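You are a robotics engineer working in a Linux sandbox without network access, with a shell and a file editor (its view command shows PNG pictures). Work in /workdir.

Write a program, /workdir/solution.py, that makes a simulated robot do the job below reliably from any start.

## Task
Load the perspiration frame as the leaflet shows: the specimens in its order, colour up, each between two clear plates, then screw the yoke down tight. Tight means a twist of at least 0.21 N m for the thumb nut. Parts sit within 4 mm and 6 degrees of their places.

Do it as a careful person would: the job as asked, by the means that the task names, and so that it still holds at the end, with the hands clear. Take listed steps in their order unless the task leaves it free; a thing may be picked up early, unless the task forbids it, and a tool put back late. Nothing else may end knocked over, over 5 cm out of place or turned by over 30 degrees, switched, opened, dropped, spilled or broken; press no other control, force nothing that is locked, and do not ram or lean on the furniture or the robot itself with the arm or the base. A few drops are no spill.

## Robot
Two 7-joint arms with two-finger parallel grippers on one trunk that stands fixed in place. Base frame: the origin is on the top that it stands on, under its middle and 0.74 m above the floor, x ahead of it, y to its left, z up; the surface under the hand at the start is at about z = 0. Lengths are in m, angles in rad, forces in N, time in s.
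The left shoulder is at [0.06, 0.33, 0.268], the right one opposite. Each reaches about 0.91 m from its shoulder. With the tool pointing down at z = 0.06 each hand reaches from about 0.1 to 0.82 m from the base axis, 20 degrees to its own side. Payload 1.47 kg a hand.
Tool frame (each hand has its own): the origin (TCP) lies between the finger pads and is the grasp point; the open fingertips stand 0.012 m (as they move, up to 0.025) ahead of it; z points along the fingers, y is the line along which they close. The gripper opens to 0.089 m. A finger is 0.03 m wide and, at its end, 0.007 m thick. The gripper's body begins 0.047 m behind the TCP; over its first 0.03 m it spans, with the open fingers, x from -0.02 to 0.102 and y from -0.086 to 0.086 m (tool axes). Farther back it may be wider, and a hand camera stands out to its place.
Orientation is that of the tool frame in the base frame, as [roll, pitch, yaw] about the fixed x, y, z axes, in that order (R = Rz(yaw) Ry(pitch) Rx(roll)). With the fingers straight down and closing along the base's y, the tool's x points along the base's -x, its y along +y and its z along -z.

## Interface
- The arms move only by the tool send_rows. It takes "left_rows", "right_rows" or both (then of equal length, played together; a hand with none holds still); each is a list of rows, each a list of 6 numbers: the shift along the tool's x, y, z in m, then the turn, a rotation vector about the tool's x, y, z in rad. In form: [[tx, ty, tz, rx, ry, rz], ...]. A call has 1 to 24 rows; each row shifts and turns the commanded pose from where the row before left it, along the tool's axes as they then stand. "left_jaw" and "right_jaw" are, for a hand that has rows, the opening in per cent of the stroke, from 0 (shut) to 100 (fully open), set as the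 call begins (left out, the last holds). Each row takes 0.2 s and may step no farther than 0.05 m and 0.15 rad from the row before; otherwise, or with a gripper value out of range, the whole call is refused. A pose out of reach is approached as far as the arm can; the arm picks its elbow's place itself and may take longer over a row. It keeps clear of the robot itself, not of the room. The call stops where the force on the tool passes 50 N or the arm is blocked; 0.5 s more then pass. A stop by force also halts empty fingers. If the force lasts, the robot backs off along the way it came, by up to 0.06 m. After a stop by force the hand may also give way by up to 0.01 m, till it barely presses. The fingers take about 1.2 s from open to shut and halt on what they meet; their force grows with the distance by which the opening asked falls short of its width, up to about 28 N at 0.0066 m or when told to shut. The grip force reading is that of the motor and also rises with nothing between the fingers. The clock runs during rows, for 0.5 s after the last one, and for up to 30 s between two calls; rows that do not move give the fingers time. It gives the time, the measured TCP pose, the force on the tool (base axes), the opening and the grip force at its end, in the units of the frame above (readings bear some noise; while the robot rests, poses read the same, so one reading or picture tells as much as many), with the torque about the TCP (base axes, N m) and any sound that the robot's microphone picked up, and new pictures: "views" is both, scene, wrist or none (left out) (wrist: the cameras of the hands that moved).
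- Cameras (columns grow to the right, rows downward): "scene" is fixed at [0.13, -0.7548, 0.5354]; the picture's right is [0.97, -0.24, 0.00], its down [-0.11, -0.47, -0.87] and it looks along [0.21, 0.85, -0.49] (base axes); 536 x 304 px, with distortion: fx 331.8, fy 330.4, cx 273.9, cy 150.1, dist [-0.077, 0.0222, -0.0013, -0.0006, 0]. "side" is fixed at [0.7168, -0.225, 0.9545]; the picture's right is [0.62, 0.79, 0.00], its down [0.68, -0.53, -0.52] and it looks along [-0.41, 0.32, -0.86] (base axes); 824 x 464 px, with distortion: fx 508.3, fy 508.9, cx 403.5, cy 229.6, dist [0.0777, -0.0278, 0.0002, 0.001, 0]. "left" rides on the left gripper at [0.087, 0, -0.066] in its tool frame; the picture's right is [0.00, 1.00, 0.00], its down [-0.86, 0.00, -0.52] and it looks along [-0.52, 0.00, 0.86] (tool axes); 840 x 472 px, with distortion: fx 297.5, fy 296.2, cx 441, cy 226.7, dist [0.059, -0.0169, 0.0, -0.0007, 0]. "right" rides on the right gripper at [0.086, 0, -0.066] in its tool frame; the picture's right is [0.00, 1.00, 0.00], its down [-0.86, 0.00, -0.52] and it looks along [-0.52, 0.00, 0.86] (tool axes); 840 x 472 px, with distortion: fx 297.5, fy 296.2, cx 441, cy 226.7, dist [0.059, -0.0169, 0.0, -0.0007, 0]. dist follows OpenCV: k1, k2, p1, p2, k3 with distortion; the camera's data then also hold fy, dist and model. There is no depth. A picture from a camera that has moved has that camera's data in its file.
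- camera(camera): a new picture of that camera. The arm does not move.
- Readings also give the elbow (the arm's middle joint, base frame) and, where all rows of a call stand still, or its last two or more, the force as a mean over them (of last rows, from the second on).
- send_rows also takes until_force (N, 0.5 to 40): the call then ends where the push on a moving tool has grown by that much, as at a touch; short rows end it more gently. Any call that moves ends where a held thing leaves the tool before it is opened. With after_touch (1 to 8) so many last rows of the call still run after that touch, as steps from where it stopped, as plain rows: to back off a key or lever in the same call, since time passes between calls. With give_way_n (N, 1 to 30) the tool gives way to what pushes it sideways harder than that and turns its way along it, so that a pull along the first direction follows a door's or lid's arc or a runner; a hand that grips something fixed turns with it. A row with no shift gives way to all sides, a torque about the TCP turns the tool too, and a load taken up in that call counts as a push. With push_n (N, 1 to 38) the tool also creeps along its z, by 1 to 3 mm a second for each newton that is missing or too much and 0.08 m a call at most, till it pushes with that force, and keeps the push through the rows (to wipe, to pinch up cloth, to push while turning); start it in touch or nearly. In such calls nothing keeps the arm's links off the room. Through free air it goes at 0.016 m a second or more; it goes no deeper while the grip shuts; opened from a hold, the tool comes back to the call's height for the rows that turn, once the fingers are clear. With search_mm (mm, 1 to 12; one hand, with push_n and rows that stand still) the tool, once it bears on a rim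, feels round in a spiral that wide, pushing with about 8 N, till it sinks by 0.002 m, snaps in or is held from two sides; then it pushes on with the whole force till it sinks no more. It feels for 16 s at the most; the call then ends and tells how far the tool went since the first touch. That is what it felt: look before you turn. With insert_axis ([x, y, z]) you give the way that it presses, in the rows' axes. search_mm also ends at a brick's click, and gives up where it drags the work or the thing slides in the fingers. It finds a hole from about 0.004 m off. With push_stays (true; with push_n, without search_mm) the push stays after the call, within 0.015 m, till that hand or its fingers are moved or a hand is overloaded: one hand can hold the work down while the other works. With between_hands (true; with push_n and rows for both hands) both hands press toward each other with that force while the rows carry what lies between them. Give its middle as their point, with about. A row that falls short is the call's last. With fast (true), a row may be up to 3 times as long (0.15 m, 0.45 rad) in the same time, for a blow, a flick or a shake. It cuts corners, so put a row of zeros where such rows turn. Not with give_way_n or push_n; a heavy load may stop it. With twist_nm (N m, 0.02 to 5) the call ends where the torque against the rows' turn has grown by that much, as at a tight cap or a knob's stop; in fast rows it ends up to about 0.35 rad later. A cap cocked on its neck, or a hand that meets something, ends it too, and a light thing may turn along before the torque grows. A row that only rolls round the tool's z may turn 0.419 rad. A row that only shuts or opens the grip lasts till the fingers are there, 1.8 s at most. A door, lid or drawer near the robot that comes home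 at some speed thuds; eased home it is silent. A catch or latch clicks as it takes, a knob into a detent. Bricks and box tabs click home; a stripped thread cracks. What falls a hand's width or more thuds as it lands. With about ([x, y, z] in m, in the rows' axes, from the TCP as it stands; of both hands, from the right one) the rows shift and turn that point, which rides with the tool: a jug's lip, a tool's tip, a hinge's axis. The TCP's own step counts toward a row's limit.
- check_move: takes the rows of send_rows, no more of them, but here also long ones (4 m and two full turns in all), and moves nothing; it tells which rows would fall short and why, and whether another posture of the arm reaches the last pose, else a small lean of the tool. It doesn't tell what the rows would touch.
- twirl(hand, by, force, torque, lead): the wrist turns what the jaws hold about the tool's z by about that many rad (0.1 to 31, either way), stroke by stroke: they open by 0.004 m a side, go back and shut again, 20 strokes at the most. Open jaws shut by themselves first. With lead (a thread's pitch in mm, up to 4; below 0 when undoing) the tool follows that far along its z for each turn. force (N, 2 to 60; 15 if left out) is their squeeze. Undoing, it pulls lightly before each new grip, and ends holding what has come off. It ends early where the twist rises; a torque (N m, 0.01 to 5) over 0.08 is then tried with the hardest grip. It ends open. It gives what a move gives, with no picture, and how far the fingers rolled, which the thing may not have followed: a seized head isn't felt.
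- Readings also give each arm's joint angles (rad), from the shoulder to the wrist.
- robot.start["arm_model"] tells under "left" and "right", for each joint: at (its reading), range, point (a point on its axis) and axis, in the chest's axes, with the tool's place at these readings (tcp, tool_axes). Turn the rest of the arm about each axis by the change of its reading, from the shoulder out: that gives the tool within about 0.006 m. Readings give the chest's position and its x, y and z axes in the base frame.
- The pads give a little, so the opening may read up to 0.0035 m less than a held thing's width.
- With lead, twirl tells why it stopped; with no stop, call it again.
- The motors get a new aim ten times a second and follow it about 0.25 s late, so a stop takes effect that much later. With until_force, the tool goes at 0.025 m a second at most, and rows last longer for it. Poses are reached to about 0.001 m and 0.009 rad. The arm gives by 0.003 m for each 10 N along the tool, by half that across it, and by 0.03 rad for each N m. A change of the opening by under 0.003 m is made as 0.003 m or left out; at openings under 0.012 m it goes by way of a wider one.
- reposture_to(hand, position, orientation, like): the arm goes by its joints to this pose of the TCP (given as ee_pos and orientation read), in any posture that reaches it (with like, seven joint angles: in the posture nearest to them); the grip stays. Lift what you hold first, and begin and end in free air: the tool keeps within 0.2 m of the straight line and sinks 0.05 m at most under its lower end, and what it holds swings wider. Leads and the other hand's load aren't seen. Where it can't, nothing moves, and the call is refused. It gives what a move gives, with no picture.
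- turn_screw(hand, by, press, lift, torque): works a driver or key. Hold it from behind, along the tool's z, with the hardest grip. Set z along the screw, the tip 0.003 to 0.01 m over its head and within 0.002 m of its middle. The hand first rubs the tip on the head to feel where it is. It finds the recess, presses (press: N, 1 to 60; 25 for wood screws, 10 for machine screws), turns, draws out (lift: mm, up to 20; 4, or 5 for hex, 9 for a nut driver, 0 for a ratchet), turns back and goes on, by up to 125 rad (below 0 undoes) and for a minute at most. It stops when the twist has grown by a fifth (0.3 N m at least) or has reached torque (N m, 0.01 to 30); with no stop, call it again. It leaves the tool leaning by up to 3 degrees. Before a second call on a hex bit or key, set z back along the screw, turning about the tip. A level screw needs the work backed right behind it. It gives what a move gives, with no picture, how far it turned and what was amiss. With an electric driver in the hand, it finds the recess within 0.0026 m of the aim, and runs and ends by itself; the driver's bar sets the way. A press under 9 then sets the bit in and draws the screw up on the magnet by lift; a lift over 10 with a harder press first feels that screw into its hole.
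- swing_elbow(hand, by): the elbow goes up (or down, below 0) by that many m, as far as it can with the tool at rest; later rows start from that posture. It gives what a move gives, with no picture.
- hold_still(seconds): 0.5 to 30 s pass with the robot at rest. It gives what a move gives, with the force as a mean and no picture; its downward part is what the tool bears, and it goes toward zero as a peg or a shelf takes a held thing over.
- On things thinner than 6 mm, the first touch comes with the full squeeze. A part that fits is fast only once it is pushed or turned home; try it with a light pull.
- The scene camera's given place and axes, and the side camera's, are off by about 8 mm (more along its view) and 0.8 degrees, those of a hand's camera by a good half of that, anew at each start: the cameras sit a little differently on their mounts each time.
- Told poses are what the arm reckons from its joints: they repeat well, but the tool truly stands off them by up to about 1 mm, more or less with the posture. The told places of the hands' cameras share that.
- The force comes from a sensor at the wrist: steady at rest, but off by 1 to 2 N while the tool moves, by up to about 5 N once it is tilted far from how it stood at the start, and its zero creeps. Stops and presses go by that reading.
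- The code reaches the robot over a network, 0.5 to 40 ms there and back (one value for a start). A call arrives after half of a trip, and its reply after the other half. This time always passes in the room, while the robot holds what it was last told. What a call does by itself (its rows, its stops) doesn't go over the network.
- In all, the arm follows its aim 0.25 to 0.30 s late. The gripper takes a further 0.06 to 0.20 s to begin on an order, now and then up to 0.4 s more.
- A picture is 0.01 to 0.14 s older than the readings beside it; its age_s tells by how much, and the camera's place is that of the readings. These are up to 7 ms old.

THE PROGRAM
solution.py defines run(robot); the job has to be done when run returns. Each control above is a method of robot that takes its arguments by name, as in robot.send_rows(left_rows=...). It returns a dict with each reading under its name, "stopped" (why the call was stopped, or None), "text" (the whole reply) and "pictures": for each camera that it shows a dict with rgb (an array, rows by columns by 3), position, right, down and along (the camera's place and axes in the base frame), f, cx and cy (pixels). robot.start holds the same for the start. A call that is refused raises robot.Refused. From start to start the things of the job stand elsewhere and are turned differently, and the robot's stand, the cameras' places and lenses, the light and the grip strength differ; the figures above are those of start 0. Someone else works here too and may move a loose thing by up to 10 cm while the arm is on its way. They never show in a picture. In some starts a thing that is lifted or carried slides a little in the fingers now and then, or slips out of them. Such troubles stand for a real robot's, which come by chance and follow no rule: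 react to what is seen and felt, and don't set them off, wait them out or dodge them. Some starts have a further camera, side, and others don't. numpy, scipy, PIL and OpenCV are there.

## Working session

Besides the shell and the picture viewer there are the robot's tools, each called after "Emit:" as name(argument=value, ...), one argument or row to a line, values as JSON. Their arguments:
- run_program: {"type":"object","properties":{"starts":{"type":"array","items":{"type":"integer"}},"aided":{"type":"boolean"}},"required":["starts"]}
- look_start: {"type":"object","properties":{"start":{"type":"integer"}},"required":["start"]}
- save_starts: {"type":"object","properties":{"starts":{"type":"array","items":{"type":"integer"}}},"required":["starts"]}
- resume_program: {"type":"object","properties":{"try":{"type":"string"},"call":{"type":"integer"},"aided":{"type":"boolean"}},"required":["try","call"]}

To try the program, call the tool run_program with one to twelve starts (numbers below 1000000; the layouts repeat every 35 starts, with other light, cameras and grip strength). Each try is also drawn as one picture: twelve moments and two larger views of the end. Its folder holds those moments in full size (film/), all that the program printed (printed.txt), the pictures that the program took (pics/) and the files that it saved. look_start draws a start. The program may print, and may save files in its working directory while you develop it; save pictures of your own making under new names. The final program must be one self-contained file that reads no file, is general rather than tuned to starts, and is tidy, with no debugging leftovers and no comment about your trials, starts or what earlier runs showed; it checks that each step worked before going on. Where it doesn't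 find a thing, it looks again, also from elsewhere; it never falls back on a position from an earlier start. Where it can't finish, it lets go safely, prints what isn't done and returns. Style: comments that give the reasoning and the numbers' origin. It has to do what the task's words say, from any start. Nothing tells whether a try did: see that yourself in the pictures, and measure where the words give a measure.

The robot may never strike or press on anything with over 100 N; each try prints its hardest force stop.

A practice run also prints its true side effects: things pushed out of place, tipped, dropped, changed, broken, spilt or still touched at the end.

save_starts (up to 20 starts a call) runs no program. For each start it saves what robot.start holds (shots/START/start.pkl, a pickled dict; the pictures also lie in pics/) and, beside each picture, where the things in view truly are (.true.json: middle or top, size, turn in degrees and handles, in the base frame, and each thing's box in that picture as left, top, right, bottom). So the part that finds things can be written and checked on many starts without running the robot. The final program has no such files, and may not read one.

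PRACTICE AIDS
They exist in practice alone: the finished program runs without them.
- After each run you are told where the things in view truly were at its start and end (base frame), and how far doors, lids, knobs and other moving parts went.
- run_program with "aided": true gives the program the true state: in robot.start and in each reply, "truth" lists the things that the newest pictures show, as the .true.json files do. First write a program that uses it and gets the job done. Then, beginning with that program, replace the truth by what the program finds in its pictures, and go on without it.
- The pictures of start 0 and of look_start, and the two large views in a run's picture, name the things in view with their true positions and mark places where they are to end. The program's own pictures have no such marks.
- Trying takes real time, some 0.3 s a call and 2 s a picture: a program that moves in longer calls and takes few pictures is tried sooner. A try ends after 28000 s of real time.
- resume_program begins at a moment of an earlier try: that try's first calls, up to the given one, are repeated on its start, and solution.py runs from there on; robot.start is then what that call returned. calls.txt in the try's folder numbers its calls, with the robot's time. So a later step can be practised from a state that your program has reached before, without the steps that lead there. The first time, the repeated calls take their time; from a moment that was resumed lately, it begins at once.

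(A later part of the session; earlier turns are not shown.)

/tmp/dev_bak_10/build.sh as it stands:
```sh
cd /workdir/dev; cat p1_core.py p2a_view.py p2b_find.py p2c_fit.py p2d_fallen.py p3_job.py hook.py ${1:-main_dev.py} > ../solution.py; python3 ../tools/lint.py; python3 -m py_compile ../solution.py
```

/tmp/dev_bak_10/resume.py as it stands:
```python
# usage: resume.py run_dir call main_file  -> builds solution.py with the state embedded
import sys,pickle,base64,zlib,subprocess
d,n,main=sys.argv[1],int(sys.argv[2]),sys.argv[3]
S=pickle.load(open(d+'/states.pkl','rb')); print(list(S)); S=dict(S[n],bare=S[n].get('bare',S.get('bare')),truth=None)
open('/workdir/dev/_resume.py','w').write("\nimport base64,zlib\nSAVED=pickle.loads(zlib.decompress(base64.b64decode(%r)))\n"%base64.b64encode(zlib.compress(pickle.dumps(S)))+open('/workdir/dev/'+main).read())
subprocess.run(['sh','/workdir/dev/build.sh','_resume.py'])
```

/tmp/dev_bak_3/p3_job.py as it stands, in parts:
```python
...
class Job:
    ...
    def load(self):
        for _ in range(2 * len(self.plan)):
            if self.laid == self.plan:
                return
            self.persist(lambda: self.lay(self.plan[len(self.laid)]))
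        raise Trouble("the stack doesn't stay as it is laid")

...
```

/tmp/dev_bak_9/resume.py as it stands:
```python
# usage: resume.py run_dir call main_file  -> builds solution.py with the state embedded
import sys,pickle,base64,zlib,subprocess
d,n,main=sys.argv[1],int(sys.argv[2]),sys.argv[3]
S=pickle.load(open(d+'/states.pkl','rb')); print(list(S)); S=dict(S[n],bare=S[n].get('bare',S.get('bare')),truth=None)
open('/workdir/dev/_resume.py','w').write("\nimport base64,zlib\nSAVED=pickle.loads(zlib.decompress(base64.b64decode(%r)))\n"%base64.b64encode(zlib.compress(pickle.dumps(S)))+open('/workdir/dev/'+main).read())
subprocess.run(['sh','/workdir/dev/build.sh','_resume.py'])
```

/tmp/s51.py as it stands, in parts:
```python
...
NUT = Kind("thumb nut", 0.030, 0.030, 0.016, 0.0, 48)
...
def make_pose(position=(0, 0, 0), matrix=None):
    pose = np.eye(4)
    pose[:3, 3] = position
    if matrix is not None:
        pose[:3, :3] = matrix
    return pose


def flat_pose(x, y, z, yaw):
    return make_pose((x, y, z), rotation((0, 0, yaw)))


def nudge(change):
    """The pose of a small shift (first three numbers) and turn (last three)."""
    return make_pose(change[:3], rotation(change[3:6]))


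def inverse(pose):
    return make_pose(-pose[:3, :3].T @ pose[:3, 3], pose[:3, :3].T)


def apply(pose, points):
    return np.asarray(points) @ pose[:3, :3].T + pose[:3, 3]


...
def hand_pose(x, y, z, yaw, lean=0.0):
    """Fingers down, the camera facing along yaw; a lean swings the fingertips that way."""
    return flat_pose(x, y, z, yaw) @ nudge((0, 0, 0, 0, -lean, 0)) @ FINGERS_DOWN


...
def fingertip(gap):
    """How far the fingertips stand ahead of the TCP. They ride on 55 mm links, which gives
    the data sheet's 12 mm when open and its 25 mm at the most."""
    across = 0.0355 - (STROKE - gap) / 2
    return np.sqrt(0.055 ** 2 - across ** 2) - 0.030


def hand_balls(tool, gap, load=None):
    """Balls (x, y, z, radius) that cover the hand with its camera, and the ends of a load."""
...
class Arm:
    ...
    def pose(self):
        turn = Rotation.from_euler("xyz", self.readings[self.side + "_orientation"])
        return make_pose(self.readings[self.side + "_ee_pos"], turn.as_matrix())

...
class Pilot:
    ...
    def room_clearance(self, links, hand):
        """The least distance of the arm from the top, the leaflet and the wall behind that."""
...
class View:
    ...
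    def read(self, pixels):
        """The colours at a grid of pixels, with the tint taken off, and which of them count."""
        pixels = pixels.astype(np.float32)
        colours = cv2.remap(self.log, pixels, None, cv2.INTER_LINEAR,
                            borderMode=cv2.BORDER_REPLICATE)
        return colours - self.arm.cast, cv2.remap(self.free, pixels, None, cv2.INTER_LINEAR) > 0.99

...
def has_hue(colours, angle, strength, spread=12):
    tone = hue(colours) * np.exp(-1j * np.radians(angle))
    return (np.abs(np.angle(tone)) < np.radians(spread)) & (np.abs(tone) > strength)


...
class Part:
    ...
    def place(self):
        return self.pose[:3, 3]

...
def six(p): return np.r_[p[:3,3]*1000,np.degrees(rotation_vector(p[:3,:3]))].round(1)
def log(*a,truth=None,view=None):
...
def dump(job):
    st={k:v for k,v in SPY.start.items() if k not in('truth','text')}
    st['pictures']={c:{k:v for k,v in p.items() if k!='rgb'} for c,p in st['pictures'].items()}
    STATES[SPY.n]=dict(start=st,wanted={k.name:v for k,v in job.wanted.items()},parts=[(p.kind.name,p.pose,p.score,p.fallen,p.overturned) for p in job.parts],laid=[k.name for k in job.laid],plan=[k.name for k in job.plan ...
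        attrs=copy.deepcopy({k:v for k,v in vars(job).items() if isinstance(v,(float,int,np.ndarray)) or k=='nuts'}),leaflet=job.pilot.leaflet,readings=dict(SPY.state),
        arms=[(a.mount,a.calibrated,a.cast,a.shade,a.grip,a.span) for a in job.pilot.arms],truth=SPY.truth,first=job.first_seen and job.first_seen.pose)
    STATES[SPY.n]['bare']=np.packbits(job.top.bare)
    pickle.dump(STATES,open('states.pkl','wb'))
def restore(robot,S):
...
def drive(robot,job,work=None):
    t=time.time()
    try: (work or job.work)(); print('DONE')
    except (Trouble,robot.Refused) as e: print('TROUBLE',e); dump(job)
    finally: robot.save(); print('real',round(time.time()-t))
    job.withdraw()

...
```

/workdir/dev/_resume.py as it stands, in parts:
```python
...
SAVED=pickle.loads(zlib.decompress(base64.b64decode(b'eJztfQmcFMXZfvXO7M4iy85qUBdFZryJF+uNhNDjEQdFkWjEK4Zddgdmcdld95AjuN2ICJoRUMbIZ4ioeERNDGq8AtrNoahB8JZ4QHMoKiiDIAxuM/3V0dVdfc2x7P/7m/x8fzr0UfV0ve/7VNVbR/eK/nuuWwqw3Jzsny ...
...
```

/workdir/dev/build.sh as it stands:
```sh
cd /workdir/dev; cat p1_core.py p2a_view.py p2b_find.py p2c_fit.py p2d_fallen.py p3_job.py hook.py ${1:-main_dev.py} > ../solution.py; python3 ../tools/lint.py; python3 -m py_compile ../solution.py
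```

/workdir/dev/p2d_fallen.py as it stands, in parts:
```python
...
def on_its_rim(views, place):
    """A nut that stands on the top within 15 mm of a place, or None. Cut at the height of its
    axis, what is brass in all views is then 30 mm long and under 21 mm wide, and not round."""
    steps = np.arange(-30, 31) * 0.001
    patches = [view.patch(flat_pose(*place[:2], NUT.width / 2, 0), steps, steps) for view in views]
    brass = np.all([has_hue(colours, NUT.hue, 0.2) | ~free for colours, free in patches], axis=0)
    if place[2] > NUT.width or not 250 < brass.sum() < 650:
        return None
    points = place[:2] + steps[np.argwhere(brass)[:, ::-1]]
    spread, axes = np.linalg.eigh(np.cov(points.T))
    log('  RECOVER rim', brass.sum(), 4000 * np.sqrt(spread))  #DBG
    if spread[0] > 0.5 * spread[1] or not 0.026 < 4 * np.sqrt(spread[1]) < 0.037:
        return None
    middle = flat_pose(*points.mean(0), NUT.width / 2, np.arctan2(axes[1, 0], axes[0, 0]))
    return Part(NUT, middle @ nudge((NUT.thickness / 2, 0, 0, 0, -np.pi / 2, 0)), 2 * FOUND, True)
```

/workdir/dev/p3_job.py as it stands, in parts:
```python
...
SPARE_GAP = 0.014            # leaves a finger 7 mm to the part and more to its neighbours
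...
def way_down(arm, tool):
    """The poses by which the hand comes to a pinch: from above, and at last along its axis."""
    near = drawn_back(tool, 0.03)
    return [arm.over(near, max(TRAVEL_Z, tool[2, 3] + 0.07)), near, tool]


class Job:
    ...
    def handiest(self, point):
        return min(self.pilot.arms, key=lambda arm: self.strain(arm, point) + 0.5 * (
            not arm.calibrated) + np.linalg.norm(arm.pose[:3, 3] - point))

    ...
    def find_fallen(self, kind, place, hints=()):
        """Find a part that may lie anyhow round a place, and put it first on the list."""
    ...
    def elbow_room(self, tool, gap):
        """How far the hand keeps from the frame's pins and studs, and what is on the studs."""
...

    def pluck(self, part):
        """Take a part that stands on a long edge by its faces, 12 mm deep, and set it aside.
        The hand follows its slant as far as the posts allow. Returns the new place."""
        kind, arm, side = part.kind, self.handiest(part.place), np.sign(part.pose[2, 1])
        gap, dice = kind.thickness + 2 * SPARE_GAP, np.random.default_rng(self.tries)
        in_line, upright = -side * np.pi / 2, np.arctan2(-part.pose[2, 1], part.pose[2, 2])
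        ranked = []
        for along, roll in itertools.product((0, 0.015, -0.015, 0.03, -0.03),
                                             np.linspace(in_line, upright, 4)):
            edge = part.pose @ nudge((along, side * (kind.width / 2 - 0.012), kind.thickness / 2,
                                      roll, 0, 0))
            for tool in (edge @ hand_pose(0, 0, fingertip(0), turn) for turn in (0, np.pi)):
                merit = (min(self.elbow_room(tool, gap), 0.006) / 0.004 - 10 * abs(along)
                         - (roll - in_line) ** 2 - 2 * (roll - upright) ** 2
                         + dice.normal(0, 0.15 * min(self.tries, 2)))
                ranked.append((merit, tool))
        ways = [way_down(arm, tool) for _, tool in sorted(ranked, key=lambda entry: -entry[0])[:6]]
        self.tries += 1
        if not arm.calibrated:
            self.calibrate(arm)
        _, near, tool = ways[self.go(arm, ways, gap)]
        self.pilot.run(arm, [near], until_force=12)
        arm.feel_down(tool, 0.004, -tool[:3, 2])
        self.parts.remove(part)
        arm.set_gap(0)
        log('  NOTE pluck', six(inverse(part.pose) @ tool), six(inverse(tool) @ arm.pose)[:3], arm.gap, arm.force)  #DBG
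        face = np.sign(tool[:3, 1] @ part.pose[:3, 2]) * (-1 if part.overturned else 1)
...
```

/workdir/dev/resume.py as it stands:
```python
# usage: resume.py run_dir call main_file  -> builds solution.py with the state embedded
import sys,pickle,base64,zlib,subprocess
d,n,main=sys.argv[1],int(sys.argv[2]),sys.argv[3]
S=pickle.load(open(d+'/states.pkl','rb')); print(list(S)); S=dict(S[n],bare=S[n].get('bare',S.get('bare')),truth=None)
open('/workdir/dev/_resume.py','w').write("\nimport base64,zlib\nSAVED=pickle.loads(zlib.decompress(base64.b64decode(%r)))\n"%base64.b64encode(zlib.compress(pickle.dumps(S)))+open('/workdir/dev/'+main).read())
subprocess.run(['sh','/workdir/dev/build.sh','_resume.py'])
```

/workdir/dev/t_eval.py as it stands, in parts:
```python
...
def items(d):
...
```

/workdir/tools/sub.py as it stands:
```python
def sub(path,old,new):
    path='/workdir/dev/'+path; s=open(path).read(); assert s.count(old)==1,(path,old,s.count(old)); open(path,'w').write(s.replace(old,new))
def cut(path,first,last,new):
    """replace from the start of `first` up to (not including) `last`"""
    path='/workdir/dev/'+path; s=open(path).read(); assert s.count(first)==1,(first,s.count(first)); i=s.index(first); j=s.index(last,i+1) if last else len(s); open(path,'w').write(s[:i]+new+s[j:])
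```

View /workdir/view/a.png

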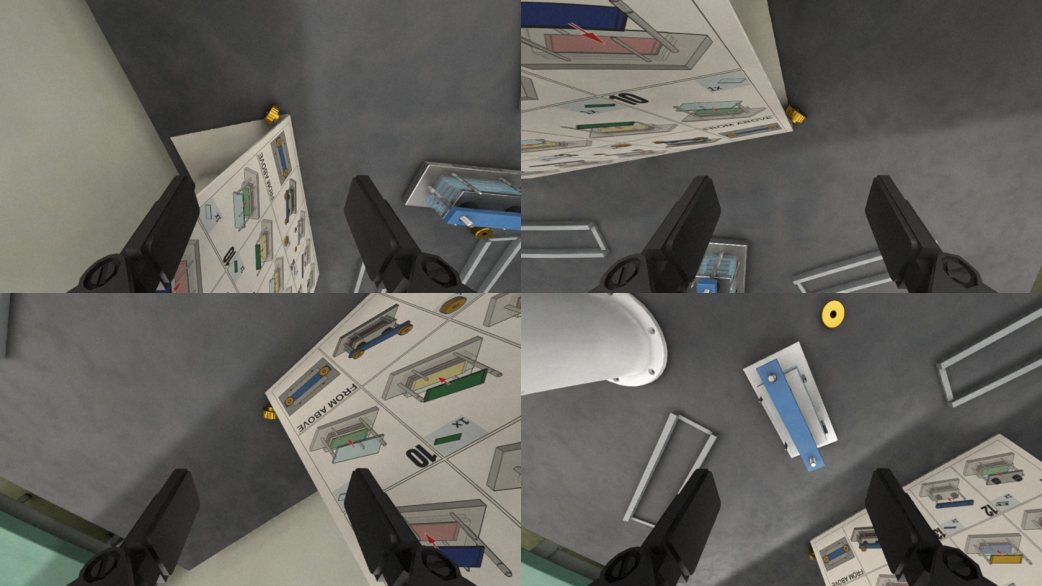

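```bash
cd /workdir && rm -rf /tmp/dev_bak_11 && cp -r dev /tmp/dev_bak_11 && cp /tmp/final_v1.py /workdir/final_v1.py.txt && sh dev/build.sh && grep -n "def draw_near" -A32 dev/p3_job.py | grep DBG; grep -n "def slide" -A48 dev/p3_job.py | grep DBG
```

```text
864-        log('  NOTE slide', kind.name, hooks, shift * 1000, six(tool), arm.joints, truth=(kind, part.pose))  #DBG
875-        log('    slid', six(arm.pose)[:3], arm.force)  #DBG
```

Emit:
run_program(
  starts=[213,201,221,223],
  aided=true,
)

```text
start 213: the program ran to its end; ended at 1575 s after 794 calls; force stops 0; side effects: none; picture: runs/060_start213/film.png
truly, at the start (base frame, m): frame base middle [0.28, -0.232, 0.045], turned -180.0 degrees; acrylic plate middle [0.178, -0.001, 0.015], turned -5.0 degrees; webbing specimen middle [0.251, -0.529, 0.013], turned 15.0 degrees; acrylic plate middle [0.185, 0.089, 0.015], turned -5.0 degrees; webbing specimen middle [0.214, -0.388, 0.013], turned 15.0 degrees; acrylic plate middle [0.193, 0.178, 0.015], turned -5.0 degrees; webbing specimen middle [0.269, -0.6, 0.013], turned 15.0 degrees; acrylic plate middle [0.44, 0.122, 0.015], turned -9.0 degrees; webbing specimen middle [0.233, -0.458, 0.013], turned 15.0 degrees; acrylic plate middle [0.454, 0.211, 0.015], turned -9.0 degrees; pressure plate middle [0.426, 0.034, 0.023], turned -9.0 degrees; yoke bar middle [0.447, -0.242, 0.004], turned 100.0 degrees; thumb nut middle [0.403, -0.491, 0.008], turned -144.0 degrees; thumb nut middle [0.23, -0.089, 0.008], turned -85.0 degrees; plate rest middle [0.44, 0.122, 0.006], turned -99.0 degrees; leaflet middle [0.658, -0.188, 0.133], turned -89.0 degrees
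truly, at the end (base frame, m): frame base middle [0.291, -0.208, 0.045], turned 162.0 degrees; acrylic plate middle [0.291, -0.208, 0.031], turned -17.0 degrees; webbing specimen middle [0.292, -0.208, 0.02], turned 163.0 degrees; acrylic plate middle [0.292, -0.208, 0.024], turned -17.0 degrees; webbing specimen middle [0.292, -0.209, 0.028], turned 162.0 degrees; acrylic plate middle [0.291, -0.208, 0.046], turned -18.0 degrees; webbing specimen middle [0.292, -0.207, 0.035], turned 162.0 degrees; acrylic plate middle [0.291, -0.208, 0.016], turned -18.0 degrees; webbing specimen middle [0.292, -0.207, 0.042], turned 162.0 degrees; acrylic plate middle [0.291, -0.207, 0.039], turned -18.0 degrees; pressure plate middle [0.291, -0.208, 0.06], turned -18.0 degrees; yoke bar middle [0.291, -0.208, 0.074], turned -18.0 degrees; thumb nut middle [0.35, -0.227, 0.087], turned 29.0 degrees; thumb nut middle [0.231, -0.189, 0.086], turned -167.0 degrees; plate rest middle [0.242, -0.494, 0.006], turned -75.0 degrees
the clear plate has slipped out of the fingers; looking again
the clear plate has slipped out of the fingers; looking again
the yoke has slipped out of the fingers; looking again
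DONE
real 1110

start 201: the program ran to its end; ended at 1443 s after 794 calls; force stops 0; side effects: none; picture: runs/060_start201/film.png
truly, at the start (base frame, m): frame base middle [0.222, 0.264, 0.045], turned 145.0 degrees; acrylic plate middle [0.095, 0.454, 0.015], turned -24.0 degrees; webbing specimen middle [0.184, -0.058, 0.013], turned -13.0 degrees; acrylic plate middle [0.132, 0.536, 0.015], turned -24.0 degrees; webbing specimen middle [0.217, 0.084, 0.013], turned -13.0 degrees; acrylic plate middle [0.169, 0.618, 0.015], turned -24.0 degrees; webbing specimen middle [0.167, -0.13, 0.013], turned -13.0 degrees; acrylic plate middle [0.422, 0.498, 0.015], turned -4.0 degrees; webbing specimen middle [0.201, 0.013, 0.013], turned -13.0 degrees; acrylic plate middle [0.428, 0.588, 0.015], turned -4.0 degrees; pressure plate middle [0.397, 0.407, 0.023], turned 5.0 degrees; yoke bar middle [0.382, -0.034, 0.004], turned -172.0 degrees; thumb nut middle [0.373, 0.169, 0.008], turned -136.0 degrees; thumb nut middle [0.413, -0.161, 0.008], turned 140.0 degrees; leaflet middle [0.606, 0.131, 0.133], turned -90.0 degrees; plate rest middle [0.422, 0.498, 0.006], turned -94.0 degrees
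truly, at the end (base frame, m): frame base middle [0.35, 0.272, 0.045], turned 177.0 degrees; acrylic plate middle [0.351, 0.272, 0.046], turned 177.0 degrees; webbing specimen middle [0.35, 0.271, 0.02], turned -3.0 degrees; acrylic plate middle [0.35, 0.271, 0.039], turned -2.0 degrees; webbing specimen middle [0.351, 0.271, 0.028], turned -2.0 degrees; acrylic plate middle [0.35, 0.271, 0.031], turned -3.0 degrees; webbing specimen middle [0.35, 0.271, 0.035], turned -2.0 degrees; acrylic plate middle [0.35, 0.271, 0.024], turned -2.0 degrees; webbing specimen middle [0.35, 0.27, 0.042], turned -2.0 degrees; acrylic plate middle [0.351, 0.271, 0.016], turned 177.0 degrees; pressure plate middle [0.349, 0.272, 0.06], turned -3.0 degrees; yoke bar middle [0.349, 0.271, 0.074], turned 177.0 degrees; thumb nut middle [0.287, 0.275, 0.086], turned 174.0 degrees; thumb nut middle [0.412, 0.269, 0.086], turned -27.0 degrees; plate rest middle [0.423, 0.495, 0.006], turned -94.0 degrees; plate rest middle [0.132, 0.536, 0.006], turned -114.0 degrees
the yellow specimen has slipped out of the fingers; looking again
the clear plate is out of reach; looking again
the clear plate has slipped out of the fingers; looking again
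the pressure plate has slipped out of the fingers; looking again
DONE
real 1046

start 221: the program ran to its end; ended at 1503 s after 799 calls; force stops 0; side effects: none; picture: runs/060_start221/film.png
truly, at the start (base frame, m): frame base middle [0.173, 0.093, 0.045], turned -23.0 degrees; acrylic plate middle [0.216, 0.311, 0.015], turned -7.0 degrees; webbing specimen middle [0.21, -0.248, 0.013], turned -20.0 degrees; acrylic plate middle [0.226, 0.4, 0.015], turned -7.0 degrees; webbing specimen middle [0.261, -0.111, 0.013], turned -20.0 degrees; acrylic plate middle [0.237, 0.489, 0.015], turned -7.0 degrees; webbing specimen middle [0.185, -0.316, 0.013], turned -20.0 degrees; acrylic plate middle [0.452, 0.404, 0.015], turned 1.0 degrees; webbing specimen middle [0.236, -0.18, 0.013], turned -20.0 degrees; acrylic plate middle [0.45, 0.494, 0.015], turned 1.0 degrees; pressure plate middle [0.455, 0.314, 0.023], turned 1.0 degrees; yoke bar middle [0.438, 0.042, 0.004], turned 145.0 degrees; thumb nut middle [0.345, -0.214, 0.008], turned -178.0 degrees; thumb nut middle [0.46, -0.107, 0.008], turned 40.0 degrees; leaflet middle [0.653, -0.006, 0.133], turned -86.0 degrees; plate rest middle [0.223, -0.214, 0.006], turned -110.0 degrees
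truly, at the end (base frame, m): frame base middle [0.173, 0.093, 0.045], turned -23.0 degrees; acrylic plate middle [0.173, 0.094, 0.046], turned -23.0 degrees; webbing specimen middle [0.173, 0.094, 0.02], turned -24.0 degrees; acrylic plate middle [0.173, 0.094, 0.039], turned 157.0 degrees; webbing specimen middle [0.174, 0.093, 0.028], turned -23.0 degrees; acrylic plate middle [0.173, 0.093, 0.031], turned -23.0 degrees; webbing specimen middle [0.173, 0.093, 0.035], turned -23.0 degrees; acrylic plate middle [0.173, 0.092, 0.024], turned -23.0 degrees; webbing specimen middle [0.173, 0.093, 0.042], turned -24.0 degrees; acrylic plate middle [0.174, 0.094, 0.016], turned -24.0 degrees; pressure plate middle [0.174, 0.093, 0.06], turned 157.0 degrees; yoke bar middle [0.173, 0.094, 0.074], turned 156.0 degrees; thumb nut middle [0.231, 0.069, 0.086], turned -53.0 degrees; thumb nut middle [0.116, 0.118, 0.086], turned 130.0 degrees
the right hand falls short; looking again
DONE
real 1106

start 223: the program ran to its end; ended at 1759 s after 880 calls; force stops 0; side effects: none; picture: runs/060_start223/film.png
truly, at the start (base frame, m): frame base middle [0.252, 0.137, 0.045], turned -168.0 degrees; acrylic plate middle [0.231, 0.292, 0.015], turned -8.0 degrees; webbing specimen middle [0.285, -0.211, 0.013], turned 0.0 degrees; acrylic plate middle [0.243, 0.381, 0.015], turned -8.0 degrees; webbing specimen middle [0.285, -0.065, 0.013], turned 0.0 degrees; acrylic plate middle [0.255, 0.471, 0.015], turned -8.0 degrees; webbing specimen middle [0.285, -0.284, 0.013], turned 0.0 degrees; acrylic plate middle [0.442, 0.322, 0.015], turned -4.0 degrees; webbing specimen middle [0.285, -0.138, 0.013], turned 0.0 degrees; acrylic plate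 middle [0.448, 0.412, 0.015], turned -4.0 degrees; pressure plate middle [0.437, 0.232, 0.023], turned -4.0 degrees; yoke bar middle [0.367, -0.206, 0.004], turned -91.0 degrees; thumb nut middle [0.539, -0.244, 0.008], turned -123.0 degrees; thumb nut middle [0.106, -0.211, 0.008], turned -71.0 degrees; plate rest middle [0.442, 0.322, 0.006], turned -94.0 degrees; plate rest middle [0.285, -0.175, 0.006], turned -90.0 degrees
truly, at the end (base frame, m): frame base middle [0.252, 0.137, 0.045], turned -168.0 degrees; acrylic plate middle [0.252, 0.137, 0.039], turned 12.0 degrees; webbing specimen middle [0.253, 0.136, 0.02], turned -168.0 degrees; acrylic plate middle [0.251, 0.136, 0.046], turned -168.0 degrees; webbing specimen middle [0.252, 0.136, 0.028], turned 12.0 degrees; acrylic plate middle [0.253, 0.137, 0.031], turned -168.0 degrees; webbing specimen middle [0.252, 0.137, 0.035], turned 12.0 degrees; acrylic plate middle [0.252, 0.136, 0.024], turned 12.0 degrees; webbing specimen middle [0.252, 0.136, 0.042], turned 12.0 degrees; acrylic plate middle [0.253, 0.136, 0.016], turned 12.0 degrees; pressure plate middle [0.252, 0.136, 0.06], turned 12.0 degrees; yoke bar middle [0.251, 0.136, 0.075], turned -168.0 degrees; thumb nut middle [0.313, 0.15, 0.087], turned -107.0 degrees; thumb nut middle [0.191, 0.124, 0.086], turned 62.0 degrees
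the blue specimen has slipped out of the fingers; looking again
the clear plate has slipped out of the fingers; looking again
the green specimen has slipped out of the fingers; looking again
the yoke has slipped out of the fingers; looking again
DONE
real 1230
```

```bash
cd /workdir && grep -n -B9 -A6 "out of reach" runs/060_start201/log.txt | cut -c1-170; echo ------; grep -n -B6 -A3 "falls short" runs/060_start221/log.txt | cut -c1-170; python3 -c "
import pickle
for r in ('060_start213','060_start201'):
    S=pickle.load(open('runs/%s/states.pkl'%r,'rb')); print([(k,len(v['laid']),len(v['attrs']['nuts'])) for k,v in S.items() if k!='bare'])"
```

```text
134-  [404] check:  9: the arm would meet the robot's body; short by 0.087 m and 0.0 rad; no c
135-  [405] check:  9: the arm would meet the robot's body; short by 0.087 m and 0.0 rad; no c
136-  [406] check:  9: the arm would meet the robot's body; short by 0.087 m and 0.0 rad; no c
137-  [407] check:  9: the arm would meet the robot's body; short by 0.087 m and 0.0 rad; no c
138-  [408] check:  9: the arm would meet the robot's body; short by 0.087 m and 0.0 rad; no c
139-[417]     cand 0.26 1.31 [ 91.8 444.6  11.2] [0.58 0.29]
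140-[417]     cand 0.87 1.79 [ 95.7 453.3  11.2] [0.51 1.7 ]
141-[417]     cand 0.88 1.78 [ 95.7 453.4  11.2] [0.51 1.17]
142-[417]   RECOVER clear plate 2.67 [ 262.3 -170.1   11.3] [1. 1.] | true [ 1.  -0.2] foot 0.8 yaw 0.3 tilt 0
143:[417]   NOTE the clear plate is out of reach
144-[420]   frame 0.97 [-0.8  0.1  0.2 -0. ] | true [ 0.8 -0.6] foot -0.1 yaw -0.4 tilt 0
145-[420] LAY clear plate
146-[420]   holds [(np.float64(2.5), [0.0, 0.0, -0.0, 0.0, 0.0]), (np.float64(2.5), [3.142, 0.0, -0.0, 0.0, 0.0]), (np.float64(2.35), [0.0, 0.014, -0.0, 0.0, 0.0])]
147-  [421] check:  10: the arm would meet the robot's body; short by 0.006 m and 0.0 rad; no 
148-  [422] check:  7: the arm would meet the robot's body; short by 0.02 m and 0.279 rad; no 
149-  [423] check:  7: the arm would meet the robot's body; short by 0.01 m and 0.14 rad; no c
------
141-  [478] check:  10: the arm would meet the robot's body; short by 0.019 m and 0.0 rad; no 
142-  [479] check:  10: the arm would meet the robot's body; short by 0.019 m and 0.0 rad; no 
143-[481]   reposture right [ 1.11 -0.73  0.12  2.65  0.08  1.22 -1.84] inf 1.7
144-[489]   size clear plate [0.83] [-4.2  4.3 -1.  -0.   0.1  0.9] | true [-0.2 -0.6] foot 1.0 yaw -0.4 tilt 0
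145-[492]   size clear plate [0.98] [ 0.1 -0.3  0.2  0.1  0.2 -0.1] | true [-0.3 -0.3] foot -0.2 yaw -0.3 tilt 0
146-[494]   low False [-0.1 -0.5  0.1  0.  -0.1 -0.2]
147:[496]   NOTE the right hand falls short
148-  [505] check:  2: the arm would meet the other arm; short by 0.012 m and 0.576 rad; anoth
149-  [506] check:  2: the arm would meet the other arm; short by 0.012 m and 0.576 rad; anoth
150-  [507] check:  2: the arm would meet the other arm; short by 0.014 m and 0.576 rad; anoth
[(19, 0, 0), (24, 0, 0), (55, 0, 0), (65, 0, 0), (77, 0, 0), (121, 1, 0), (177, 2, 0), (221, 3, 0), (248, 3, 0), (284, 4, 0), (294, 4, 0), (306, 4, 0), (349, 5, 0), (382, 6, 0), (424, 7, 0), (456, 8, 0), (476, 8, 0), (516, 9, 0), (555, 10, 0), (586, 10, 0), (606, 10, 0), (639, 11, 0), (660, 11, 1), (682, 11, 2), (786, 11, 2)]
[(18, 0, 0), (23, 0, 0), (52, 0, 0), (99, 1, 0), (132, 2, 0), (176, 3, 0), (209, 4, 0), (253, 5, 0), (263, 5, 0), (275, 5, 0), (305, 6, 0), (349, 7, 0), (379, 8, 0), (417, 8, 0), (477, 8, 0), (492, 8, 0), (504, 8, 0), (547, 9, 0), (558, 9, 0), (570, 9, 0), (611, 10, 0), (641, 11, 0), (664, 11, 1), (685, 11, 2), (790, 11, 2)]
```

```bash
cd /workdir && grep -n "def pluck" -A36 dev/p3_job.py | grep DBG; cat > /tmp/e90.py <<'E'
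from sub import *
f='dev/p3_job.py'
import re
s=open(f).read()
a=s.index('    def pluck(self, part):'); b=s.index('        self.tries += 1\n        if not arm.calibrated:', a)
s=s[:a]+'''    def edge_holds(self, part, gap):
        """Tool poses that take a standing part by its faces, 12 mm deep, the best first. The hand
        follows its slant as far as the posts allow. Round a nut's axis it may lean as it likes,
        and from side to side a little, since the nut tips along."""
        kind, dice = part.kind, np.random.default_rng(self.tries)
        if kind is NUT:
            side, in_line, upright = 1, -np.pi / 2, -np.pi / 2
            rolls = in_line + np.array([0, 0.35, -0.35])
            spots = [(abs(lean), flat_pose(0, 0, 0, lean - np.pi / 2))
                     for lean in (0, 0.45, -0.45, 0.8, -0.8)]
        else:
            side = np.sign(part.pose[2, 1])
            in_line, upright = -side * np.pi / 2, np.arctan2(-part.pose[2, 1], part.pose[2, 2])
            rolls = np.linspace(in_line, upright, 4)
            spots = [(10 * abs(x), make_pose((x, 0, 0))) for x in (0, 0.015, -0.015, 0.03, -0.03)]
        ranked = []
        for (cost, spot), roll in itertools.product(spots, rolls):
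            edge = part.pose @ spot @ nudge((0, side * (kind.width / 2 - 0.012), kind.thickness / 2,
                                             roll, 0, 0))
            for tool in (edge @ hand_pose(0, 0, fingertip(0), turn) for turn in (0, np.pi)):
                balls = hand_balls(tool, gap)
                if self.pilot.room_clearance(balls[:5], balls) > 0.002:
                    ranked.append((min(self.elbow_room(tool, gap), 0.006) / 0.004 - cost
                                   - (roll - in_line) ** 2 - 2 * (roll - upright) ** 2
                                   + dice.normal(0, 0.15 * min(self.tries, 2)), tool))
        return [tool for _, tool in sorted(ranked, key=lambda entry: -entry[0])[:6]]

    def pluck(self, part):
        """Take a part that stands on its edge by its faces, and set it aside. Returns the new
        place."""
        kind, arm = part.kind, self.handiest(part.place)
        gap = kind.thickness + SPARE_GAP * (1 if kind is NUT else 2)
        ways = [way_down(arm, tool) for tool in self.edge_holds(part, gap)]
'''+s[b:]
open(f,'w').write(s)
E
PYTHONPATH=tools python3 /tmp/e90.py && cat > dev/r_nook.py <<'E'

def run(robot):
    spy, job = restore(robot, SAVED)
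    def work():
        job.parts = [p for p in job.parts if p.place[1] > -0.3]
        part = job.find_fallen(NUT, np.array([0.59, -0.41, 0]))
        log('leaflet', six(job.pilot.leaflet), 'nut', part.pose.round(3), 'in leaflet', apply(inverse(job.pilot.leaflet), part.place) * 1000)
        pickle.dump((part.pose, job.pilot.leaflet), open('nook.pkl', 'wb'))
        log('holds', [six(t) for t in job.edge_holds(part, 0.03)])
        job.pluck(part)
    drive(spy, job, work)
E
python3 dev/resume.py runs/060_start213 639 r_nook.py | tail -n +2; sed -n '676,690p' runs/059_start213/calls.txt | tr '\n' ';'; awk '$1>=640 && $1<=662' runs/059_start213/calls.txt | tr '\n' ';'
```

```text
592-        log('  NOTE pluck', six(inverse(part.pose) @ tool), six(inverse(tool) @ arm.pose)[:3], arm.gap, arm.force)  #DBG
676 1059.0 s send_rows;677 1059.0 s camera;678 1060.1 s check_move;679 1064.7 s send_rows;680 1064.8 s check_move;681 1069.3 s send_rows;682 1070.4 s send_rows;683 1072.8 s send_rows;684 1074.7 s send_rows;685 1075.9 s send_rows;686 1077.6 s send_rows;687 1078.7 s send_rows;688 1080.5 s send_rows;689 1080.8 s check_move;690 1083.6 s send_rows;640 986.8 s send_rows;641 988.5 s send_rows;642 988.8 s check_move;643 993.3 s send_rows;644 993.3 s camera;645 993.8 s check_move;646 997.5 s send_rows;647 997.6 s camera;648 997.8 s check_move;649 1003.2 s send_rows;650 1005.7 s send_rows;651 1005.8 s camera;652 1011.8 s check_move;653 1014.3 s send_rows;654 1014.3 s camera;655 1014.6 s check_move;656 1019.6 s send_rows;657 1019.6 s camera;658 1020.2 s check_move;659 1025.6 s send_rows;660 1026.9 s send_rows;661 1027.0 s camera;662 1030.7 s check_move;
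```

Emit:
resume_program(
  try="059_start213",
  call=699,
  aided=true,
)

```text
start 213: the program ran to its end; ended at 1128 s after 15 calls; force stops 0; side effects: none; picture: runs/061_start213/film.png
truly, at the start (base frame, m): frame base middle [0.28, -0.232, 0.045], turned -180.0 degrees; acrylic plate middle [0.178, -0.001, 0.015], turned -5.0 degrees; webbing specimen middle [0.251, -0.529, 0.013], turned 15.0 degrees; acrylic plate middle [0.185, 0.089, 0.015], turned -5.0 degrees; webbing specimen middle [0.214, -0.388, 0.013], turned 15.0 degrees; acrylic plate middle [0.193, 0.178, 0.015], turned -5.0 degrees; webbing specimen middle [0.269, -0.6, 0.013], turned 15.0 degrees; acrylic plate middle [0.44, 0.122, 0.015], turned -9.0 degrees; webbing specimen middle [0.233, -0.458, 0.013], turned 15.0 degrees; acrylic plate middle [0.454, 0.211, 0.015], turned -9.0 degrees; pressure plate middle [0.426, 0.034, 0.023], turned -9.0 degrees; yoke bar middle [0.447, -0.242, 0.004], turned 100.0 degrees; thumb nut middle [0.403, -0.491, 0.008], turned -144.0 degrees; thumb nut middle [0.23, -0.089, 0.008], turned -85.0 degrees; plate rest middle [0.44, 0.122, 0.006], turned -99.0 degrees; leaflet middle [0.658, -0.188, 0.133], turned -89.0 degrees
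truly, at the end (base frame, m): frame base middle [0.291, -0.208, 0.045], turned 163.0 degrees; acrylic plate middle [0.293, -0.208, 0.031], turned -17.0 degrees; webbing specimen middle [0.292, -0.207, 0.02], turned 163.0 degrees; acrylic plate middle [0.292, -0.208, 0.024], turned -17.0 degrees; webbing specimen middle [0.293, -0.207, 0.027], turned 163.0 degrees; acrylic plate middle [0.291, -0.208, 0.046], turned -16.0 degrees; webbing specimen middle [0.291, -0.209, 0.035], turned 163.0 degrees; acrylic plate middle [0.291, -0.208, 0.016], turned -17.0 degrees; webbing specimen middle [0.292, -0.209, 0.042], turned 163.0 degrees; acrylic plate middle [0.291, -0.209, 0.038], turned -17.0 degrees; pressure plate middle [0.291, -0.208, 0.059], turned -17.0 degrees; yoke bar middle [0.292, -0.209, 0.074], turned 163.0 degrees; thumb nut middle [0.592, -0.411, 0.015], turned 74.0 degrees; thumb nut middle [0.23, -0.089, 0.008], turned -85.0 degrees; plate rest middle [0.242, -0.494, 0.006], turned -75.0 degrees
TROUBLE the right hand finds no way there
real 14
```

```bash
cd /workdir && cut -c1-220 runs/061_start213/log.txt | tail -22; python3 - <<'E'
import cv2,glob,json,numpy as np,os
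fs=sorted(glob.glob('runs/061_start213/pics/*_right.png'))[-3:]
t=[]
for f in fs:
    c=json.load(open(f[:-3]+'json')); d=np.array([.593,-.411,.015])-c['position']; X,Y,Z=(d@np.array(c[k]) for k in('right','down','along'))
    u,v=round(X/Z*c['f']+c['cx']),round(Y/Z*c['fy']+c['cy']); print(c['position'],c['right'])
    t.append(cv2.resize(cv2.imread(f)[v-50:v+50,u-50:u+50],None,fx=3,fy=3,interpolation=cv2.INTER_CUBIC))
cv2.imwrite('view/a.png',np.hstack(t))
E
```

```text
[10]     cand 0.21 1.17 [ 599.2 -408.8    8.1] [ -6.67 -34.05]
[10]     cand 0.23 1.12 [ 599.7 -409.5    7.7] [ -6.31 -32.85]
[10]     cand 0.29 1.12 [ 601.4 -411.9    9.2] [-17.11 -26.87]
[10]     cand 0.3 1.14 [ 600.7 -411.     8.6] [-14.85 -27.76]
[10]     cand 0.15 1.19 [ 598.3 -409.5    7.8] [ -5.3  -29.13]
[10]     cand 0.23 1.1 [ 599.8 -410.2    7.6] [ -8.74 -30.62]
[10]     cand 0.12 1.1 [ 595.  -411.6    1.2] [ 1.95 -3.33]
[10]     cand 0.28 0.66 [ 600.7 -413.3    6.3] [ 10.28 -26.03]
[10]   RECOVER thumb nut 1.44 [ 356.3 -101.1    8.2] [-15. -28.] | true [ 5.7 -0.3] foot -12.6 yaw -85.6 tilt 90
[10] leaflet [ 566.9 -194.3    0.     0.     0.     2. ] nut [[-0.85 -0.31 -0.43  0.6 ]
 [ 0.46 -0.83 -0.32 -0.41]
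 [-0.26 -0.47  0.85  0.01]
 [ 0.    0.    0.    1.  ]] in leaflet [  26.19 -217.76    8.56]
[10] holds []
[0.6466, -0.4713, 0.2708] [-0.7438, -0.6683, 0.0034]
[0.6525, -0.3424, 0.2705] [0.7357, -0.6773, 0.002]
[0.5235, -0.4759, 0.2706] [-0.699, 0.7151, -0.0022]
```

View /workdir/view/a.png

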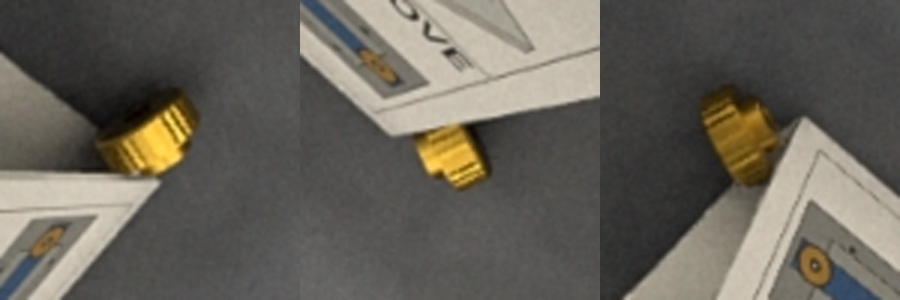

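```bash
cd /workdir && cat > /tmp/e91.py <<'E'
from sub import *
sub('dev/p2d_fallen.py','''    """A nut that stands on the top within 15 mm of a place, or None. Cut at the height of its
    axis, what is brass in all views is then 30 mm long and under 21 mm wide, and not round."""
''','''    """A nut that stands on the top within 15 mm of a place, or None. Cut at the height of its
    axis, what is brass in all views is then 30 mm long and under 21 mm wide, and not round.
    A view in which a spot may be hidden has no say on it, but two have to show it."""
''')
sub('dev/p2d_fallen.py','''    brass = np.all([has_hue(colours, NUT.hue, 0.2) | ~free for colours, free in patches], axis=0)
''','''    colours, free = (np.array(layers) for layers in zip(*patches))
    shown = has_hue(colours, NUT.hue, 0.2)
    brass = (shown | ~free).all(0) & (shown.sum(0) >= min(2, len(views)))
    log('    rim', brass.sum(), shown.sum((1, 2)), free.sum((1, 2)))  #DBG
''')
E
sed -i "s#'dev/p2d_fallen.py'#F#g; 1a F='p2d_fallen.py'" /tmp/e91.py; head -c 600 tools/sub.py; grep -n "on_its_rim" dev/p*.py; PYTHONPATH=tools python3 /tmp/e91.py; python3 dev/resume.py runs/060_start213 639 r_nook.py | tail -n +2
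```

```text
def sub(path,old,new):
    path='/workdir/dev/'+path; s=open(path).read(); assert s.count(old)==1,(path,old,s.count(old)); open(path,'w').write(s.replace(old,new))
def cut(path,first,last,new):
    """replace from the start of `first` up to (not including) `last`"""
    path='/workdir/dev/'+path; s=open(path).read(); assert s.count(first)==1,(first,s.count(first)); i=s.index(first); j=s.index(last,i+1) if last else len(s); open(path,'w').write(s[:i]+new+s[j:])
dev/p2d_fallen.py:121:def on_its_rim(views, place):
dev/p3_job.py:323:            part = part.score < LIES and on_its_rim(views, part.place) or part
```

```bash
cd /workdir && cat > /tmp/e92.py <<'E'
from sub import *
F='p2d_fallen.py'
sub(F,'''    steps = np.arange(-30, 31) * 0.001
''','''    if len(views) < 2 or place[2] > NUT.width:
        return None
    steps = np.arange(-30, 31) * 0.001
''')
sub(F,'(shown.sum(0) >= min(2, len(views)))','(shown.sum(0) >= 2)')
sub(F,'if place[2] > NUT.width or not 250 < brass.sum() < 650:','if not 250 < brass.sum() < 650:')
E
PYTHONPATH=tools python3 /tmp/e92.py; python3 dev/resume.py runs/060_start213 639 r_nook.py | tail -n +2
```

```text
(no output)
```

Emit:
resume_program(
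  try="059_start213",
  call=699,
  aided=true,
)

```text
start 213: the program ran to its end; ended at 1176 s after 37 calls; force stops 0; side effects: none; picture: runs/062_start213/film.png
truly, at the start (base frame, m): frame base middle [0.28, -0.232, 0.045], turned -180.0 degrees; acrylic plate middle [0.178, -0.001, 0.015], turned -5.0 degrees; webbing specimen middle [0.251, -0.529, 0.013], turned 15.0 degrees; acrylic plate middle [0.185, 0.089, 0.015], turned -5.0 degrees; webbing specimen middle [0.214, -0.388, 0.013], turned 15.0 degrees; acrylic plate middle [0.193, 0.178, 0.015], turned -5.0 degrees; webbing specimen middle [0.269, -0.6, 0.013], turned 15.0 degrees; acrylic plate middle [0.44, 0.122, 0.015], turned -9.0 degrees; webbing specimen middle [0.233, -0.458, 0.013], turned 15.0 degrees; acrylic plate middle [0.454, 0.211, 0.015], turned -9.0 degrees; pressure plate middle [0.426, 0.034, 0.023], turned -9.0 degrees; yoke bar middle [0.447, -0.242, 0.004], turned 100.0 degrees; thumb nut middle [0.403, -0.491, 0.008], turned -144.0 degrees; thumb nut middle [0.23, -0.089, 0.008], turned -85.0 degrees; plate rest middle [0.44, 0.122, 0.006], turned -99.0 degrees; leaflet middle [0.658, -0.188, 0.133], turned -89.0 degrees
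truly, at the end (base frame, m): frame base middle [0.291, -0.208, 0.045], turned 163.0 degrees; acrylic plate middle [0.293, -0.208, 0.031], turned -17.0 degrees; webbing specimen middle [0.292, -0.207, 0.02], turned 163.0 degrees; acrylic plate middle [0.292, -0.208, 0.024], turned -17.0 degrees; webbing specimen middle [0.293, -0.207, 0.027], turned 163.0 degrees; acrylic plate middle [0.291, -0.208, 0.046], turned -16.0 degrees; webbing specimen middle [0.291, -0.209, 0.035], turned 163.0 degrees; acrylic plate middle [0.291, -0.208, 0.016], turned -17.0 degrees; webbing specimen middle [0.292, -0.209, 0.042], turned 163.0 degrees; acrylic plate middle [0.291, -0.209, 0.038], turned -17.0 degrees; pressure plate middle [0.291, -0.208, 0.059], turned -17.0 degrees; yoke bar middle [0.292, -0.209, 0.074], turned 163.0 degrees; thumb nut middle [0.516, -0.423, 0.008], turned 132.0 degrees; thumb nut middle [0.23, -0.089, 0.008], turned -85.0 degrees; plate rest middle [0.242, -0.494, 0.006], turned -75.0 degrees
DONE
real 53
```

```bash
cd /workdir && grep -v cand runs/062_start213/log.txt | cut -c1-260 | tail -22
```

```text
[10]     rim 498 [584 441 620] [3243 1668 2786]
[10]   RECOVER rim 498 [19.47 34.68]
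[10]   RECOVER thumb nut 2.4 [ 339.7 -103.8   14.6] [90.  0.] | true [ 0.  -0.1] foot -19.0 yaw -89.0 tilt 90
[10] leaflet [ 566.9 -194.3    0.     0.     0.     2. ] nut [[-0.   -0.29  0.96  0.58]
 [ 0.   -0.96 -0.29 -0.41]
 [ 1.    0.    0.    0.01]
 [ 0.    0.    0.    1.  ]] in leaflet [   9.64 -214.82   15.  ]
[10] holds [array([ 588.2, -422.3,   39.6,  -93.9,  126.9,   21.5]), array([ 588.2, -422.3,   39.6, -130.3,  -96.4,  -29.8]), array([ 585.9, -429.7,   34. , -116.6,  -86.3,  -49.3]), array([ 596.3, -424.2,   38.2, -103.4,  128.6,   45.9]), array([ 580.4, -419.
[15]   NOTE pluck [ 24.6  11.9   8.  -55.1 -87.8  87.8] [ 0.4  0.3 -0.2] 0.0159 [ 1.1  0.1 -0.3]
[21]   NOTE set aside [ 522.6 -412.7   14.6] 0.0385
[33]   RECOVER thumb nut 2.84 [ 278.2 -138.9   -0.2] [0. 0.] | true [0.8 1.1] foot -0.2 yaw -30.7 tilt 0
```

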